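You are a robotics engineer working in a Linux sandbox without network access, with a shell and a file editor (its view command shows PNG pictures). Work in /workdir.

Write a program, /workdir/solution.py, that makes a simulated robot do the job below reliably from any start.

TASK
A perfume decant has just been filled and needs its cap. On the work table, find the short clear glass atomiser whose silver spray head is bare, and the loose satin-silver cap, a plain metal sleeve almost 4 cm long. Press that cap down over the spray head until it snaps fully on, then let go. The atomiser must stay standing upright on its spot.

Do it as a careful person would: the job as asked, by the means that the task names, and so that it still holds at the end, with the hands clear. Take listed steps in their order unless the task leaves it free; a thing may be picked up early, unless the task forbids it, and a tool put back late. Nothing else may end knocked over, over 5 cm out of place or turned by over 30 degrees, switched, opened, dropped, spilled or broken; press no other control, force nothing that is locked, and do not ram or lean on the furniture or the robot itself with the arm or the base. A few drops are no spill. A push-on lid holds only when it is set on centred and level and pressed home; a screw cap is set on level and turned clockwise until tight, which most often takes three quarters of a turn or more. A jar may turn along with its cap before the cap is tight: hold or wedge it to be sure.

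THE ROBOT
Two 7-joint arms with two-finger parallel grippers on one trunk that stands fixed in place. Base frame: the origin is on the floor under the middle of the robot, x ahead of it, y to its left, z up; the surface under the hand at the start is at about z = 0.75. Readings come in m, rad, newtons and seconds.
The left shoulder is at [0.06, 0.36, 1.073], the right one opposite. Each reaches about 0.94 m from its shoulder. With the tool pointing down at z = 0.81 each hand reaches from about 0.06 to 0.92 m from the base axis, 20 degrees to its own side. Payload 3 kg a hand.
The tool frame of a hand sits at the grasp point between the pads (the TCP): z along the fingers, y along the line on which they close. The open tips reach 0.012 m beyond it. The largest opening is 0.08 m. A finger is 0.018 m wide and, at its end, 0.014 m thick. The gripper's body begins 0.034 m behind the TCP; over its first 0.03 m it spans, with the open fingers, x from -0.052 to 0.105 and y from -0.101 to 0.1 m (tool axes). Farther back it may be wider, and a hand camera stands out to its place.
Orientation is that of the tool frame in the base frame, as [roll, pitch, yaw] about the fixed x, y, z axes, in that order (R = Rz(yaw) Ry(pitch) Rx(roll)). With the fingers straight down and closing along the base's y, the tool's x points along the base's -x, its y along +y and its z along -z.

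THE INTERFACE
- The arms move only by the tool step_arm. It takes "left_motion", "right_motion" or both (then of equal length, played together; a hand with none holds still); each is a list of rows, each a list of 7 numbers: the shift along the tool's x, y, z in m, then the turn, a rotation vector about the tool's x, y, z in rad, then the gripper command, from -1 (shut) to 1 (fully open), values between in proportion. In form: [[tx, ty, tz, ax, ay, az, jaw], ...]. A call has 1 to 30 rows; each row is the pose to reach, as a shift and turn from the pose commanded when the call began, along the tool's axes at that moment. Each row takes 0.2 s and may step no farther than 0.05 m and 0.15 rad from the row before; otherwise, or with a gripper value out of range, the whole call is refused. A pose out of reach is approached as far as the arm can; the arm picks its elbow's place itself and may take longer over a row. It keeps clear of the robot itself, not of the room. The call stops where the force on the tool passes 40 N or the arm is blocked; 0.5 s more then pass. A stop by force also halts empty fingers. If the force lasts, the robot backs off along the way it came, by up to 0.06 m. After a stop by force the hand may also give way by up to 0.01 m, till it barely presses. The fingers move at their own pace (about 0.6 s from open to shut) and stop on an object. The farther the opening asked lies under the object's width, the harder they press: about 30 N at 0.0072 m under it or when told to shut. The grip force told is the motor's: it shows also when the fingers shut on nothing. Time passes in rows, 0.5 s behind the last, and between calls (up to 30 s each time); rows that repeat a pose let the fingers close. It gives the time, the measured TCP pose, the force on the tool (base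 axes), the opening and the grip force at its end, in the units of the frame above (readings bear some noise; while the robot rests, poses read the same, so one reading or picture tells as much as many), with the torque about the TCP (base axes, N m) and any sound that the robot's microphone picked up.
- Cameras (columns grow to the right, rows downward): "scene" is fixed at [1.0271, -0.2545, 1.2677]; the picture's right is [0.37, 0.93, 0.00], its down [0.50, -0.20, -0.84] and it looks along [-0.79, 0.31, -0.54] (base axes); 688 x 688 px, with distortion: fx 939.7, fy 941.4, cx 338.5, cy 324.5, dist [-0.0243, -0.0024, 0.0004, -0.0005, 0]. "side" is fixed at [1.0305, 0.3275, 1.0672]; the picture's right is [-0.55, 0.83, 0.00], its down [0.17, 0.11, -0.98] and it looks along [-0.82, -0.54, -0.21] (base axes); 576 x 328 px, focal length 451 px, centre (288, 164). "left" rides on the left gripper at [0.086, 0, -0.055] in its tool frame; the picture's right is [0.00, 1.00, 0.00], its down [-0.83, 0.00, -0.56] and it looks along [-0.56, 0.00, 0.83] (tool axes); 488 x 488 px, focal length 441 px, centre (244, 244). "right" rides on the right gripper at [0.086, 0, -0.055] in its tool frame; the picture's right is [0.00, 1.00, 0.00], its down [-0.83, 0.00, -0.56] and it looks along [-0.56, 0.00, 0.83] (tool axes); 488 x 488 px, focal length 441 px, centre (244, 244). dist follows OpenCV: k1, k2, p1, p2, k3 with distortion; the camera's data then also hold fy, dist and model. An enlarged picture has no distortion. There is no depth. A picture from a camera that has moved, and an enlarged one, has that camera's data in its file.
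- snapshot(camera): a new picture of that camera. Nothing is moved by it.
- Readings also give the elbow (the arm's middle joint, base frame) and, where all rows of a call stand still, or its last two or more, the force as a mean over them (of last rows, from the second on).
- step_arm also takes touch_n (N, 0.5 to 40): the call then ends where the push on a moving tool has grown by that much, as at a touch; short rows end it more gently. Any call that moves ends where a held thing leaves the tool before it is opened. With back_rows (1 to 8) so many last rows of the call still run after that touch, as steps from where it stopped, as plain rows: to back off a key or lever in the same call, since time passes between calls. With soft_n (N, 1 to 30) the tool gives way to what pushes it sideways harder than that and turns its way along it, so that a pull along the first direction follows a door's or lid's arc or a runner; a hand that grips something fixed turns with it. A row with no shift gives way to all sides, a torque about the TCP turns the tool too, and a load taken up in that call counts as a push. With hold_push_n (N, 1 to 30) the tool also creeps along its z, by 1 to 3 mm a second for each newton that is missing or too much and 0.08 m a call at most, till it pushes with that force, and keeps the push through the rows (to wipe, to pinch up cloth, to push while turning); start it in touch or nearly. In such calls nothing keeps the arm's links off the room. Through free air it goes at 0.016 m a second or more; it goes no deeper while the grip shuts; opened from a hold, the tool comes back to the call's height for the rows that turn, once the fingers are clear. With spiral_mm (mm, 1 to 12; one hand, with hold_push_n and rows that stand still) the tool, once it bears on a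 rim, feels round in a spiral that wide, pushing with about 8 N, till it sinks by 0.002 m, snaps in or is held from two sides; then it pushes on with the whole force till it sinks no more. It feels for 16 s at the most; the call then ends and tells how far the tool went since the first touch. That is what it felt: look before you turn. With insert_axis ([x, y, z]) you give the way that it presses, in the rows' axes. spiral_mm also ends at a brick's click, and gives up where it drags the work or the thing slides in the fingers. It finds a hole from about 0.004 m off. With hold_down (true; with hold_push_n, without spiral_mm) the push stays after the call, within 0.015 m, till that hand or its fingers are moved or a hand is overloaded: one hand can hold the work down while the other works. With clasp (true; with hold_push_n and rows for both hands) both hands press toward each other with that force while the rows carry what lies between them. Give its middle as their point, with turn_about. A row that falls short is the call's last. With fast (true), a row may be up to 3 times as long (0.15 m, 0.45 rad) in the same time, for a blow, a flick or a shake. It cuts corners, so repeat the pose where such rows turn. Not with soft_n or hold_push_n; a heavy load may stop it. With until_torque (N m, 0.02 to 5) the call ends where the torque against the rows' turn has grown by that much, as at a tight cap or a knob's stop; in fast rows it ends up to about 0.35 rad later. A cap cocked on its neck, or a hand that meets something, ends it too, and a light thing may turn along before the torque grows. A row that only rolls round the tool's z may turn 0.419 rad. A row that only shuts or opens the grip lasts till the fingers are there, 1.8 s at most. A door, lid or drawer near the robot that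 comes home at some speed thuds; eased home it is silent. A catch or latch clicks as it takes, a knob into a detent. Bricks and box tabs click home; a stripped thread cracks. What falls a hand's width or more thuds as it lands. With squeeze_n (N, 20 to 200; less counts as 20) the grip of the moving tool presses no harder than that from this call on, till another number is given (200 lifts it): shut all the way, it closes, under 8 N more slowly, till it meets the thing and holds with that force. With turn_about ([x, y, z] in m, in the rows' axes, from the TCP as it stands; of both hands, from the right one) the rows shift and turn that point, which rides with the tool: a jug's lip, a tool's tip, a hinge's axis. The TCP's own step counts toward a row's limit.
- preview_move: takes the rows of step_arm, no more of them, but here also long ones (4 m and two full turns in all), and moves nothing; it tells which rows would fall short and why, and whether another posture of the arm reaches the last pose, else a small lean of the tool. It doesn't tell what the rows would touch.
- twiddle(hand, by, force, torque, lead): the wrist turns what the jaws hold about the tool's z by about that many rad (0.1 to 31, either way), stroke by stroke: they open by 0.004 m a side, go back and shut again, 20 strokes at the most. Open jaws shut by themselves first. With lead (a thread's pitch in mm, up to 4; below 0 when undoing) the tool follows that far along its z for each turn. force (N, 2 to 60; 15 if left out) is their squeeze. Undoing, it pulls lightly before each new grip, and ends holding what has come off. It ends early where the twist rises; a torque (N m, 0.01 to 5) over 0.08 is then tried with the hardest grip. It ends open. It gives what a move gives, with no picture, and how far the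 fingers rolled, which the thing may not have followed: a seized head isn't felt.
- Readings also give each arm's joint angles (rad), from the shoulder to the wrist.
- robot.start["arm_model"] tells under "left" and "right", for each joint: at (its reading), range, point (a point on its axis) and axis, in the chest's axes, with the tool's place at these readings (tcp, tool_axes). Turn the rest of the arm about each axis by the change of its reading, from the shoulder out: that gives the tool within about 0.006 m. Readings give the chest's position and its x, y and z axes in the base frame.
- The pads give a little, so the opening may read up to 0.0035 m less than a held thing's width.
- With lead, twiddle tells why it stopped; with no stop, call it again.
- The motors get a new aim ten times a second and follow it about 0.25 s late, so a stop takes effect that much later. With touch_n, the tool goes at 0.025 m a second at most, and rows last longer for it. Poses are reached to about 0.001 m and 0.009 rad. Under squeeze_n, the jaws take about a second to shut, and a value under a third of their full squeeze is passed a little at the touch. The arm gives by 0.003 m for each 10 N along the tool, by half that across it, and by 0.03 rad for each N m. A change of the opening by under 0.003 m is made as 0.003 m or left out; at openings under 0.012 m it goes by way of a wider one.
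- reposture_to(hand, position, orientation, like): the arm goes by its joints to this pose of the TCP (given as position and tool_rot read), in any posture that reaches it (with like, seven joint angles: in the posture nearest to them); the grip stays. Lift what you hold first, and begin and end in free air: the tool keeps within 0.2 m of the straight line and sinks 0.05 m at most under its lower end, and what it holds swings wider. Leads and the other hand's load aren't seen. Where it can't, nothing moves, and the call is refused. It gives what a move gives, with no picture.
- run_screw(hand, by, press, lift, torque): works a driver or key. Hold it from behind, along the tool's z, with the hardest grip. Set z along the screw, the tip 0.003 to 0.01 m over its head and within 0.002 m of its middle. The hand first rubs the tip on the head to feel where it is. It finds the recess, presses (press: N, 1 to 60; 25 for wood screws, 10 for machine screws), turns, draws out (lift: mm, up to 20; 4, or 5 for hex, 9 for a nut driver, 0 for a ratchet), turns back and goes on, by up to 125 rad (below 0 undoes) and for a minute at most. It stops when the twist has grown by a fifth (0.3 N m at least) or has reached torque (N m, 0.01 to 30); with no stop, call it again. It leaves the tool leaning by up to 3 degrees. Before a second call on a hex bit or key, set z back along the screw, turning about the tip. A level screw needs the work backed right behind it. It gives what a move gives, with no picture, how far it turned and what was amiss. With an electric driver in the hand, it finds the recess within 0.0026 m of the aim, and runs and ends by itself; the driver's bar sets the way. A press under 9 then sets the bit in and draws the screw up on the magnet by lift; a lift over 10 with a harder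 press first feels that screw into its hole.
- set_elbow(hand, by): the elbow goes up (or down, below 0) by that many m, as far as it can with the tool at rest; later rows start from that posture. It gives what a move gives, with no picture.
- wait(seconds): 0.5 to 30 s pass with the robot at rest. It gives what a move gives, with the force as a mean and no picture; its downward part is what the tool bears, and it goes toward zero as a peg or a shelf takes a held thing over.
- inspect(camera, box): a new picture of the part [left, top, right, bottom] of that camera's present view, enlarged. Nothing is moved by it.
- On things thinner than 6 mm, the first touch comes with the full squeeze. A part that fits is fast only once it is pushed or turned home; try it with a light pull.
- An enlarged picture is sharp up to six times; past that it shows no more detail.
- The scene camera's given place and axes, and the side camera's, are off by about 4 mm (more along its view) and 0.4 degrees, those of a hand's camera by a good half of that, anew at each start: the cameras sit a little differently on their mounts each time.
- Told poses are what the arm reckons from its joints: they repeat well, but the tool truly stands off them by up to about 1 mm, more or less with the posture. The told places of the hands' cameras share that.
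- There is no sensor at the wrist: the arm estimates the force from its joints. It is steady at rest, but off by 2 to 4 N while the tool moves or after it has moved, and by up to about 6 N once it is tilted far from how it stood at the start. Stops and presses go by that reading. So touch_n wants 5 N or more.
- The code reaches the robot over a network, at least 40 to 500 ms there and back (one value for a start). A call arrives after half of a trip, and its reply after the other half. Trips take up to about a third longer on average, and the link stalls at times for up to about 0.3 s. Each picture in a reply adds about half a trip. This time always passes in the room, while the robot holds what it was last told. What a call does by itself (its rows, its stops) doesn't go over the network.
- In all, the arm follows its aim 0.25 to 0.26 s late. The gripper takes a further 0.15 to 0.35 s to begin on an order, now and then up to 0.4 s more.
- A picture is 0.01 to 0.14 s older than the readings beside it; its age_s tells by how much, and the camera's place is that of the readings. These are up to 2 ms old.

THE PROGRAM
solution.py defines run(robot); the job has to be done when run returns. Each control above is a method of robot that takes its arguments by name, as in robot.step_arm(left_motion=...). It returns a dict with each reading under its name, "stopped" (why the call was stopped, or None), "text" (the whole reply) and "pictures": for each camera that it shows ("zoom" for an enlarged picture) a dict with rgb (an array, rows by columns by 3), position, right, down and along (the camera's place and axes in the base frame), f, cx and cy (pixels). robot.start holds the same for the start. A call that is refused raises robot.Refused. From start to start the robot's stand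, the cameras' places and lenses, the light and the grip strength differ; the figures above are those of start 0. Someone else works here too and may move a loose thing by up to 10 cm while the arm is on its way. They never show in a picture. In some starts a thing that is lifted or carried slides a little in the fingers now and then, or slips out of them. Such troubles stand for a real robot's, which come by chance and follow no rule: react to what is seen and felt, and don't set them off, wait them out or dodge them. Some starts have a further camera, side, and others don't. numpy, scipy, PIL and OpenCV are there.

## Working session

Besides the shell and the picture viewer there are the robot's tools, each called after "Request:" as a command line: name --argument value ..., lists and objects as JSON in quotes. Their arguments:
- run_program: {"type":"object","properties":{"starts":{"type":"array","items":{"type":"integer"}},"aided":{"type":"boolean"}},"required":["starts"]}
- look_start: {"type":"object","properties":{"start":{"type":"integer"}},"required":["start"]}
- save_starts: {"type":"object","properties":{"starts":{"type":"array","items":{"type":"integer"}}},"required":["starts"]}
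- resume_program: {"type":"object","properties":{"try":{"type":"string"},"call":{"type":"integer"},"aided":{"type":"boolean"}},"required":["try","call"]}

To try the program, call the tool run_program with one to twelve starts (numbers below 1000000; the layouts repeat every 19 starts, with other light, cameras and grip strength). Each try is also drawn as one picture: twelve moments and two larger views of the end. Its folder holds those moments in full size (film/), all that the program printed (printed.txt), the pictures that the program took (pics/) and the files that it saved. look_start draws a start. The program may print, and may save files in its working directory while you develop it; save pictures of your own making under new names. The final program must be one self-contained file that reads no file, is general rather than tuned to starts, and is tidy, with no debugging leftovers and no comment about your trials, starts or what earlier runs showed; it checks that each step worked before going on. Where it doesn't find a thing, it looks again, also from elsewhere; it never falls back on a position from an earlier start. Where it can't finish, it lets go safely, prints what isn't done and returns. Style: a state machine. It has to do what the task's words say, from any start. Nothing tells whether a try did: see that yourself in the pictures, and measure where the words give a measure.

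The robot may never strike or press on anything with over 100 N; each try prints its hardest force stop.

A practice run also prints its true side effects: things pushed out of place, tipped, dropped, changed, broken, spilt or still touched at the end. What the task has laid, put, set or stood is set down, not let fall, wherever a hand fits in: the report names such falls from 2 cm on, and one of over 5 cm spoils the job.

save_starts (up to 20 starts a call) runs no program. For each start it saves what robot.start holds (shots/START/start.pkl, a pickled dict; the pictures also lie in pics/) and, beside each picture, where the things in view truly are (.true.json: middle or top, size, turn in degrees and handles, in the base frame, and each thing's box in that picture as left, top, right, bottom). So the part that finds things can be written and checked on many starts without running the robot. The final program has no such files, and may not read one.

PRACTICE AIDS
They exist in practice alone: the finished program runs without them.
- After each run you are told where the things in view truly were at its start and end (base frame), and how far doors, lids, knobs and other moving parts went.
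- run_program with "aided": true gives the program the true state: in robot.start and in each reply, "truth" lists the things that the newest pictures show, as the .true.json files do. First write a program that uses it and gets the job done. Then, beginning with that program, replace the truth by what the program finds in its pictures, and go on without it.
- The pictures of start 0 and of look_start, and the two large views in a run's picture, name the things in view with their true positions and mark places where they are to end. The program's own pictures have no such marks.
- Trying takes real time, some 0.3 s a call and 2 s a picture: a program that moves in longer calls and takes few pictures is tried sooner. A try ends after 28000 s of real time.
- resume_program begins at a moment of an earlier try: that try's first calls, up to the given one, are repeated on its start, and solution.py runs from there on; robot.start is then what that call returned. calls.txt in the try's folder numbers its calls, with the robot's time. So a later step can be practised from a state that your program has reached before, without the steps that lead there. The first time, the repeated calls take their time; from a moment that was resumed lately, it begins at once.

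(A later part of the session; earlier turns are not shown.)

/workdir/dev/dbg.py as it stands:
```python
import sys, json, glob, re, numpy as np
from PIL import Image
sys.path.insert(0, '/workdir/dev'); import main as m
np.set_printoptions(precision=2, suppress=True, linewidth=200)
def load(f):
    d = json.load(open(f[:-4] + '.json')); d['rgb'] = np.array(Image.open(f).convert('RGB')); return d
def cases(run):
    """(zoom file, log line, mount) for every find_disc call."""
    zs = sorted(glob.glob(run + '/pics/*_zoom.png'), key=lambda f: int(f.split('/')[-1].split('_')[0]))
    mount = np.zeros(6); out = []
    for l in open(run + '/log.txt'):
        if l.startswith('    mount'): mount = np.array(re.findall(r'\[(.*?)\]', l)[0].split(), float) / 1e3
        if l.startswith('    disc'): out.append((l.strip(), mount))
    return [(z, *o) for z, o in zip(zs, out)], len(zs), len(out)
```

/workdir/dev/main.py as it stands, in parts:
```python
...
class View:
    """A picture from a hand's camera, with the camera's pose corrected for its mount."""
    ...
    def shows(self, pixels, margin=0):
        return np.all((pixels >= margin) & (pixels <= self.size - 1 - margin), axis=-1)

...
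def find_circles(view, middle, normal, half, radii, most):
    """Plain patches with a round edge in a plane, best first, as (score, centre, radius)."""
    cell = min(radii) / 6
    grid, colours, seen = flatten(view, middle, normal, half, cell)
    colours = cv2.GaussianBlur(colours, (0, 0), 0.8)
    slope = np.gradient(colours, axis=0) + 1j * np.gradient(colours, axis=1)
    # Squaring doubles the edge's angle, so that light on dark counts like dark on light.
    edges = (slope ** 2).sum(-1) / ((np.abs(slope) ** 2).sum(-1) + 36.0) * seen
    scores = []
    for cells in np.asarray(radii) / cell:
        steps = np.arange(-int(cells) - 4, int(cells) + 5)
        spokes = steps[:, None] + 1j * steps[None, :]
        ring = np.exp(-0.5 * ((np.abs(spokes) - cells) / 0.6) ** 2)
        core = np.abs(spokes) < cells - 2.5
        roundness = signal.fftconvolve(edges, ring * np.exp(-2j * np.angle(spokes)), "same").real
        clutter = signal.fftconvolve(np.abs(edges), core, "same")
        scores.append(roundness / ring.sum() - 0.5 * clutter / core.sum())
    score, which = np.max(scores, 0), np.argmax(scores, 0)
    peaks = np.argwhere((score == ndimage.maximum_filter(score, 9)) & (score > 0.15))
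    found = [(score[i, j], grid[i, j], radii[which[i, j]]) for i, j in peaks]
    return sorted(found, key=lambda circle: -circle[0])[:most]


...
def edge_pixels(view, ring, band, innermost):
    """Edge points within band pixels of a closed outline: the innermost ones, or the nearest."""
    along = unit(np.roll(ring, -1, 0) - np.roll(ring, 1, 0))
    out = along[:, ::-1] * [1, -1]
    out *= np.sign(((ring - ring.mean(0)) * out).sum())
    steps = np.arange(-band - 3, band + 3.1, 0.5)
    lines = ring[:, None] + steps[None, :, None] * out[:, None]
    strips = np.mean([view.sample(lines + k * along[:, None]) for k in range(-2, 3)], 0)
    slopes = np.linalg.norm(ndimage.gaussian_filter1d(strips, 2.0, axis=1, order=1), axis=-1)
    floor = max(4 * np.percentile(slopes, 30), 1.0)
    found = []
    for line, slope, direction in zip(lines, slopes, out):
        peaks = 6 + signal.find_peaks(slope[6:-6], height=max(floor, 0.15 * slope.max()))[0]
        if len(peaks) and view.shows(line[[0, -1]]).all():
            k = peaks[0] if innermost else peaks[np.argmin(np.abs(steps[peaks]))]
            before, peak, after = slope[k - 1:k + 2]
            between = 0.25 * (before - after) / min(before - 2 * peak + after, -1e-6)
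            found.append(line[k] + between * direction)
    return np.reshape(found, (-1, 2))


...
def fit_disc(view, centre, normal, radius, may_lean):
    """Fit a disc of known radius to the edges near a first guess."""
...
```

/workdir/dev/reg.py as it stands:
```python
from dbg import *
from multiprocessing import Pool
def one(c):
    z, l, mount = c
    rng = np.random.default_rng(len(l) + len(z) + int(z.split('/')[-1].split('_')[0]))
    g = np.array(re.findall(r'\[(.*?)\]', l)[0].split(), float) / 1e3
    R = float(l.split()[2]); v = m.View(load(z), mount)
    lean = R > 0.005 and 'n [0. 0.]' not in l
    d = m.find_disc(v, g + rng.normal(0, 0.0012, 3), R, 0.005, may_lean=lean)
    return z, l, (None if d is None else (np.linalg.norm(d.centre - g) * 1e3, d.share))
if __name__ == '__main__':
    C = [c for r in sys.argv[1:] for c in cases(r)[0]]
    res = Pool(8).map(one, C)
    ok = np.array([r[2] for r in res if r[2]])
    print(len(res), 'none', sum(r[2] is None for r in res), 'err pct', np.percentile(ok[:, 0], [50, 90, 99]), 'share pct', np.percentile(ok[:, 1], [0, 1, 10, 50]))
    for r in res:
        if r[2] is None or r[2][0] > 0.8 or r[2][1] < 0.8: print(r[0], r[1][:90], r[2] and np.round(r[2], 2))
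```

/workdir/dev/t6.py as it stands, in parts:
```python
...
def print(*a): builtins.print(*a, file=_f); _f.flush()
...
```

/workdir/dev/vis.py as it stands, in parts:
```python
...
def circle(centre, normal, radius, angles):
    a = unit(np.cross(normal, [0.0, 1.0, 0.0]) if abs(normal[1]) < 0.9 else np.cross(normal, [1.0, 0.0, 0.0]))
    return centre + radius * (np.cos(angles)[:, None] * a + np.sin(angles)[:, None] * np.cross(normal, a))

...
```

View /tmp/a.png

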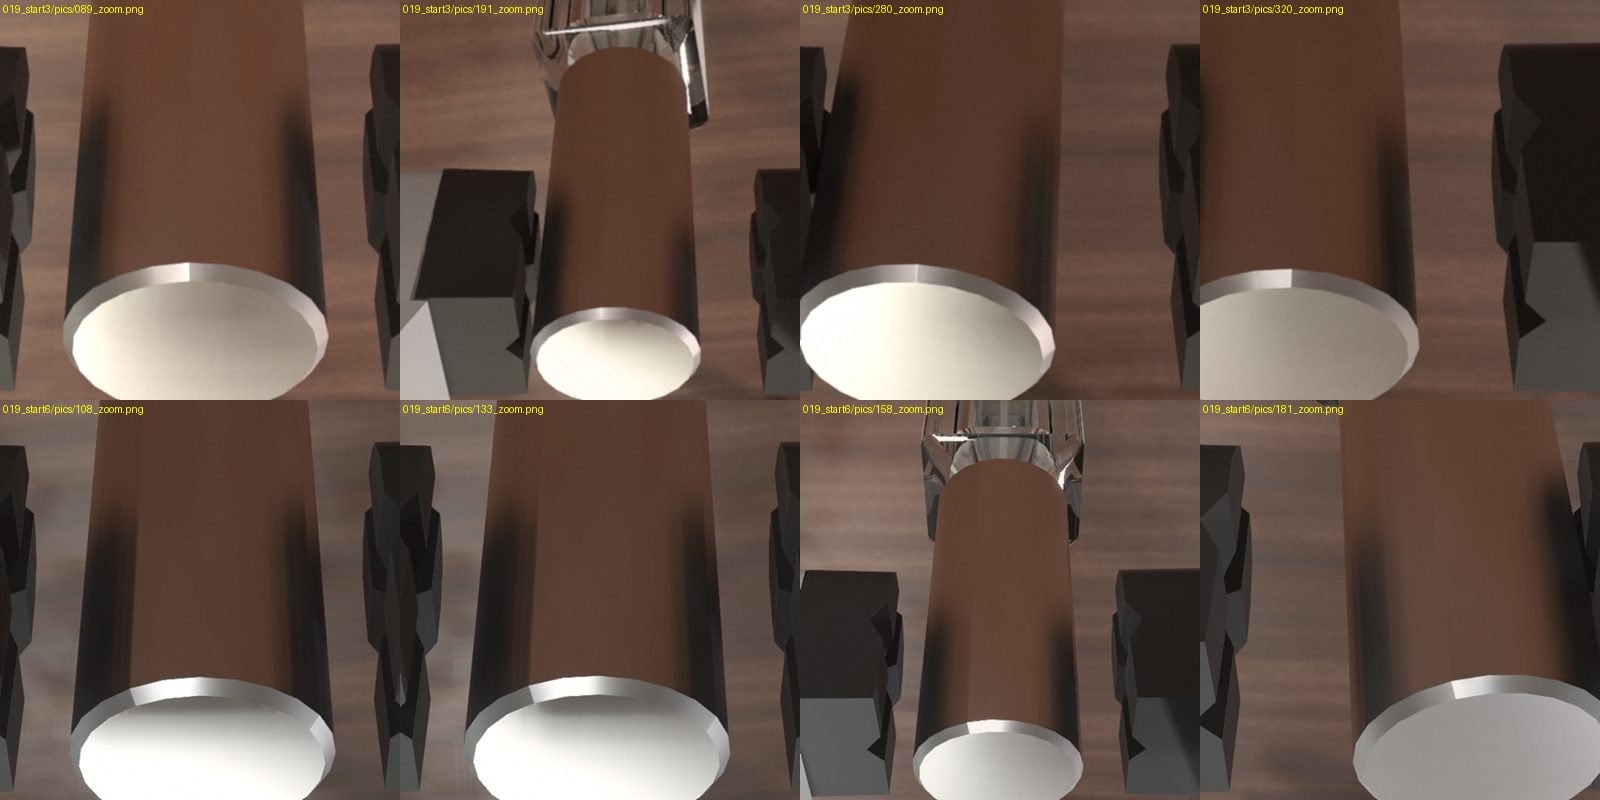

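```bash
cd /workdir; python3 - <<'E'
s = open('dev/main.py').read()
old = s[s.index('    floor = max(4 * np.percentile(slopes, 30), 1.0)'):s.index('            k = peaks[0] if innermost')]
new = '''    floor = max(3 * np.percentile(slopes, 20), 0.8)
    found = []
    for line, slope, direction in zip(lines, slopes, out):
        # A short window for the prominence passes sharp edges and leaves out soft reflections.
        peaks, _ = signal.find_peaks(slope, prominence=max(floor, 0.1 * slope.max()), wlen=19)
        peaks = peaks[(np.abs(steps[peaks]) <= band) & view.shows(line[peaks], 4)]
        if len(peaks):
'''
s = s.replace(old, new).replace("np.arange(-band - 3, band + 3.1, 0.5)", "np.arange(-band - 5, band + 5.1, 0.5)")
open('dev/main.py', 'w').write(s)
E
cd dev; time OMP_NUM_THREADS=1 python3 reg.py ../runs/020_start* ../runs/019_start* ../runs/018_start* ../runs/006_start2 2>&1 | head -50 | cut -c8-140
```

```text
e 14 err pct [0.01 0.04 3.33] share pct [0.79 0.81 0.93 0.98]
/020_start6/pics/011_zoom.png disc 4 0.0042 c [517.89 -90.61 823.59] n [0. 0.] share 0.79 [0.15 0.79]
/020_start6/pics/455_zoom.png disc 1 0.00769 NONE [518.5  -95.8  833.46] [0.83 0.96]
/020_start8/pics/297_zoom.png disc 0 0.00769 NONE [619.04 -89.07 833.01] [0.8  0.99]
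/020_start8/pics/552_zoom.png disc 2 0.00769 NONE [618.06 -98.91 833.22] None
/019_start3/pics/089_zoom.png disc 0 0.00769 c [570.37 -91.95 832.81] n [-0.11  0.05] share 0.98 None
/019_start3/pics/179_zoom.png disc 0 0.00769 NONE [569.65 -92.75 832.71] [4.52 1.  ]
/019_start3/pics/190_zoom.png disc 2 0.00769 NONE [571.01 -93.12 833.56] [2.06 0.98]
/019_start3/pics/191_zoom.png disc 3 0.00769 c [581.95 -94.73 828.19] n [ -2.05 -14.05] share 0.67 None
/019_start3/pics/193_zoom.png disc 4 0.00769 NONE [581.45 -99.43 827.99] None
/019_start3/pics/194_zoom.png disc 5 0.00769 c [586.52 -95.61 826.67] n [  1.73 -21.19] share 0.67 None
/019_start3/pics/280_zoom.png disc 0 0.00769 NONE [571.3  -94.73 832.54] None
/019_start3/pics/320_zoom.png disc 2 0.00769 NONE [571.91 -86.75 832.16] None
/019_start3/pics/344_zoom.png disc 10 0.00769 NONE [571.47 -89.83 832.69] [1.27 0.94]
/019_start6/pics/011_zoom.png disc 4 0.0042 c [517.79 -90.53 823.74] n [0. 0.] share 0.79 [0.13 0.79]
/019_start6/pics/133_zoom.png disc 0 0.00769 NONE [518.73 -89.78 833.58] [7.72 0.91]
/019_start6/pics/157_zoom.png disc 0 0.00769 NONE [518.31 -90.08 833.52] None
/019_start6/pics/158_zoom.png disc 1 0.00769 NONE [518.31 -90.08 833.52] None
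/019_start6/pics/169_zoom.png disc 0 0.00769 NONE [518.7  -89.98 833.47] None
/019_start6/pics/170_zoom.png disc 1 0.00769 NONE [518.7  -89.98 833.47] None
/019_start6/pics/181_zoom.png disc 0 0.00769 NONE [518.96 -89.78 833.81] None
/019_start6/pics/189_zoom.png disc 2 0.00769 NONE [518.07 -89.08 833.49] [2.4 1. ]
/019_start6/pics/219_zoom.png disc 1 0.00769 NONE [519.3  -91.71 833.52] [0.88 0.95]
/019_start6/pics/220_zoom.png disc 2 0.00769 NONE [519.3  -91.71 833.52] [1.04 0.94]
/019_start6/pics/221_zoom.png disc 3 0.00769 NONE [519.3  -91.71 833.52] [0.89 0.99]
/019_start6/pics/222_zoom.png disc 4 0.00769 NONE [519.3  -91.71 833.52] [1.04 0.92]
/019_start6/pics/275_zoom.png disc 0 0.00769 NONE [518.94 -93.21 833.49] None
/019_start9/pics/157_zoom.png disc 0 0.00769 NONE [620.47 -39.61 834.75] [0.85 0.98]
/019_start9/pics/169_zoom.png disc 0 0.00769 NONE [620.96 -40.47 833.86] None
/019_start9/pics/299_zoom.png disc 3 0.00769 c [619.55 -43.83 835.44] n [-0.   -3.97] share 0.67 [1.61 0.97]
/018_start3/pics/028_zoom.png disc 9 0.0042 c [573.15 -91.4  822.46] n [0. 0.] share 0.80 [3.3  0.81]
/018_start3/pics/030_zoom.png disc 10 0.0042 c [573.87 -89.47 820.78] n [0. 0.] share 0.88 [3.16 0.88]
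/018_start3/pics/034_zoom.png disc 11 0.0042 c [573.88 -91.28 822.01] n [0. 0.] share 0.94 [3.23 0.9 ]
/018_start3/pics/036_zoom.png disc 12 0.0042 c [573.24 -92.77 821.1 ] n [0. 0.] share 0.97 [3.24 0.98]
/018_start3/pics/038_zoom.png disc 13 0.0042 c [573.78 -91.15 820.83] n [0. 0.] share 0.92 [3.18 0.89]
/018_start3/pics/043_zoom.png disc 14 0.0042 c [573.15 -91.5  822.29] n [0. 0.] share 0.80 [3.08 0.81]
/018_start3/pics/046_zoom.png disc 15 0.0042 c [573.84 -89.19 820.92] n [0. 0.] share 0.89 [2.97 0.88]
/018_start3/pics/049_zoom.png disc 16 0.0042 c [574.1  -91.   822.17] n [0. 0.] share 0.92 [2.99 0.9 ]
/018_start3/pics/052_zoom.png disc 17 0.0042 c [573.33 -92.86 821.16] n [0. 0.] share 0.95 [2.95 0.95]
/018_start3/pics/054_zoom.png disc 18 0.0042 c [573.95 -91.09 821.03] n [0. 0.] share 0.90 [2.94 0.88]
/018_start3/pics/059_zoom.png disc 19 0.0042 c [573.05 -91.48 822.25] n [0. 0.] share 0.80 [3.43 0.8 ]
/018_start3/pics/061_zoom.png disc 20 0.0042 c [573.7  -89.5  820.78] n [0. 0.] share 0.95 [3.3  0.88]
/018_start3/pics/065_zoom.png disc 21 0.0042 c [574.22 -91.17 822.09] n [0. 0.] share 0.96 [3.36 0.92]
/018_start3/pics/067_zoom.png disc 22 0.0042 c [573.44 -92.85 821.07] n [0. 0.] share 0.97 [3.31 0.96]
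/018_start3/pics/069_zoom.png disc 23 0.0042 c [573.78 -91.23 821.27] n [0. 0.] share 0.92 [3.35 0.9 ]
/018_start6/pics/011_zoom.png disc 4 0.0042 c [517.85 -90.55 823.69] n [0. 0.] share 0.79 [0.21 0.79]
/018_start6/pics/170_zoom.png disc 0 0.00769 NONE [520.51 -90.05 832.89] [0.89 1.  ]
/018_start8/pics/028_zoom.png disc 9 0.0042 c [618.01 -88.31 819.44] n [0. 0.] share 0.82 [3.87 0.81]
/018_start8/pics/030_zoom.png disc 10 0.0042 c [618.67 -88.55 818.74] n [0. 0.] share 0.93 [3.48 0.88]
/018_start8/pics/034_zoom.png disc 11 0.0042 c [619.79 -87.96 818.87] n [0. 0.] share 0.95 [3.52 0.92]
real	0m37.554s
user	1m10.359s
sys	0m2.311s
```

```bash
cd /workdir; python3 - <<'E'
import sys; sys.path.insert(0,'/workdir/dev')
from dbg import *
import cv2
rows=[]
for run,name in (('runs/019_start6','157_'),('runs/019_start3','089_')):
    z,l,mount=[c for c in cases(run)[0] if name in c[0]][0]
    g=np.array(re.findall(r'\[(.*?)\]',l)[0].split(),float)/1e3
    v=m.View(load(z),mount); R=m.CAP_DISC
    ims=[]; ep=m.edge_pixels
    def spy(view,ring,band,inn):
        p=ep(view,ring,band,inn); im=v.rgb.astype(np.uint8).copy()
        for q in ring[::3]: cv2.circle(im,tuple(int(x) for x in q),1,(0,0,255),-1)
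        for q in p: cv2.circle(im,tuple(int(x) for x in q),2,(255,0,0),-1)
        ims.append(im[250:]); return p
    m.edge_pixels=spy
    d=m.fit_disc(v,g+[0.001,0,0.001],m.UP,R,True); m.edge_pixels=ep
    print(d and (d.centre-g, d.share), m.find_circles(v,g,m.UP,0.005+1.4*R,R*np.geomspace(0.87,1.2,9),3))
    while len(ims)<4: ims.append(ims[-1]*0)
    rows.append(np.hstack(ims))
Image.fromarray(np.vstack(rows)).save('/tmp/a.png')
E
```

```text
(array([ 0., -0., -0.]), np.float64(1.0)) []
(array([ 0., -0.,  0.]), np.float64(0.9775280898876404)) [(np.float64(0.16380824667741822), array([ 0.57, -0.09,  0.83]), np.float64(0.008515145779452771)), (np.float64(0.15830851789159772), array([ 0.57, -0.11,  0.83]), np.float64(0.0066903))]
```

View /tmp/a.png

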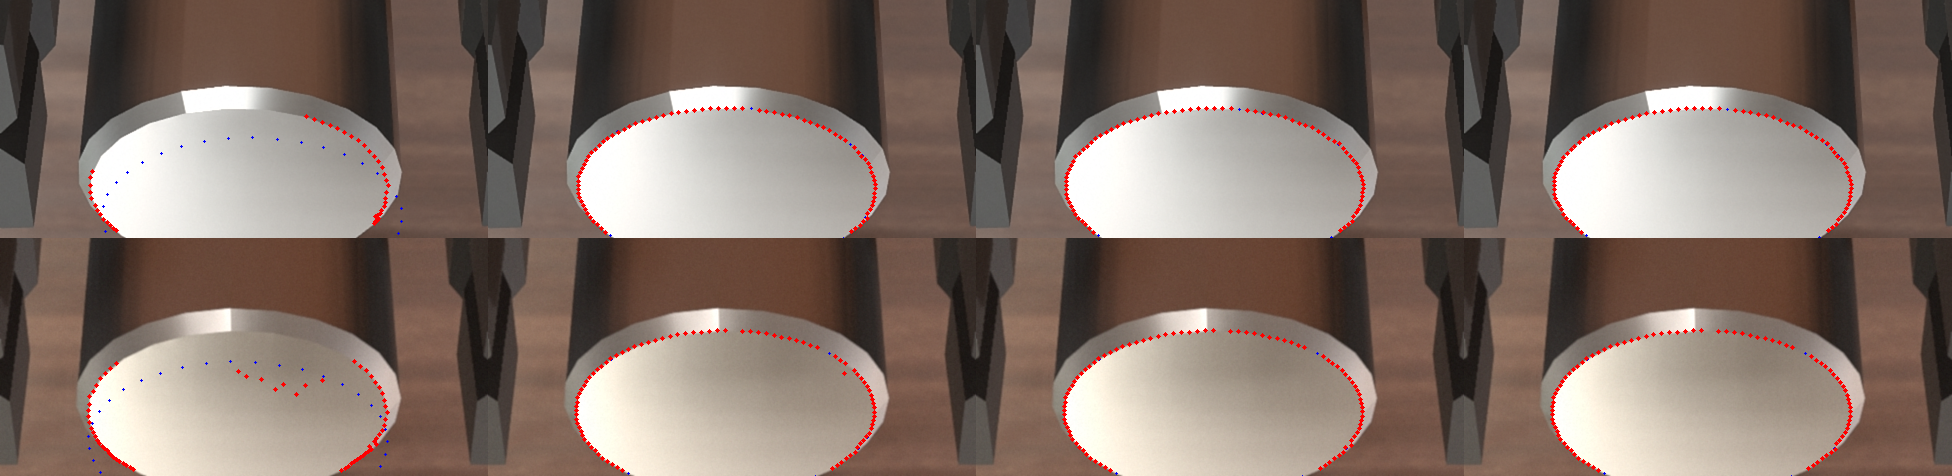

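```bash
cd /workdir; python3 - <<'E'
s = open('dev/main.py').read()
old = '''    edges = (slope ** 2).sum(-1) / ((np.abs(slope) ** 2).sum(-1) + 36.0) * seen
'''
new = '''    energy = (np.abs(slope) ** 2).sum(-1) * seen
    edges = (slope ** 2).sum(-1) / (energy + max(0.05 * np.percentile(energy, 97), 36.0)) * seen
'''
assert old in s
s = s.replace(old, new)
open('dev/main.py', 'w').write(s)
d = open('dev/dbg.py').read()
d = d.replace("if l.startswith('    mount'): mount", "if l.startswith('    mount') and (float(l.split()[-1]) < 1.2 or '018_' not in run and '006_' not in run): mount")
open('dev/dbg.py', 'w').write(d)
E
cd dev; time OMP_NUM_THREADS=1 python3 reg.py ../runs/020_start* ../runs/019_start* ../runs/018_start* ../runs/006_start2 2>&1 | grep -v "NONE.*\[[0-4]\.[0-9 ]* [01]\.[0-9 ]*\]$" | head -30 | cut -c1-140
```

```text
960 none 6 err pct [0.01 0.04 1.04] share pct [0.79 0.81 0.93 0.98]
../runs/020_start6/pics/011_zoom.png disc 4 0.0042 c [517.89 -90.61 823.59] n [0. 0.] share 0.79 [0.15 0.79]
../runs/020_start8/pics/552_zoom.png disc 2 0.00769 NONE [618.06 -98.91 833.22] None
../runs/019_start3/pics/191_zoom.png disc 3 0.00769 c [581.95 -94.73 828.19] n [ -2.05 -14.05] share 0.67 None
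../runs/019_start3/pics/193_zoom.png disc 4 0.00769 NONE [581.45 -99.43 827.99] None
../runs/019_start3/pics/194_zoom.png disc 5 0.00769 c [586.52 -95.61 826.67] n [  1.73 -21.19] share 0.67 None
../runs/019_start3/pics/320_zoom.png disc 2 0.00769 NONE [571.91 -86.75 832.16] None
../runs/019_start6/pics/011_zoom.png disc 4 0.0042 c [517.79 -90.53 823.74] n [0. 0.] share 0.79 [0.13 0.79]
../runs/019_start6/pics/133_zoom.png disc 0 0.00769 NONE [518.73 -89.78 833.58] [7.72 0.91]
../runs/019_start6/pics/181_zoom.png disc 0 0.00769 NONE [518.96 -89.78 833.81] [5.1  0.81]
../runs/019_start9/pics/169_zoom.png disc 0 0.00769 NONE [620.96 -40.47 833.86] None
../runs/019_start9/pics/299_zoom.png disc 3 0.00769 c [619.55 -43.83 835.44] n [-0.   -3.97] share 0.67 [1.61 0.97]
../runs/018_start6/pics/011_zoom.png disc 4 0.0042 c [517.85 -90.55 823.69] n [0. 0.] share 0.79 [0.21 0.79]
real	0m34.852s
user	1m4.973s
sys	0m2.233s
```

```bash
cd /workdir; cat dev/main.py dev/wrap.py > solution.py
```

```text
(no output)
```

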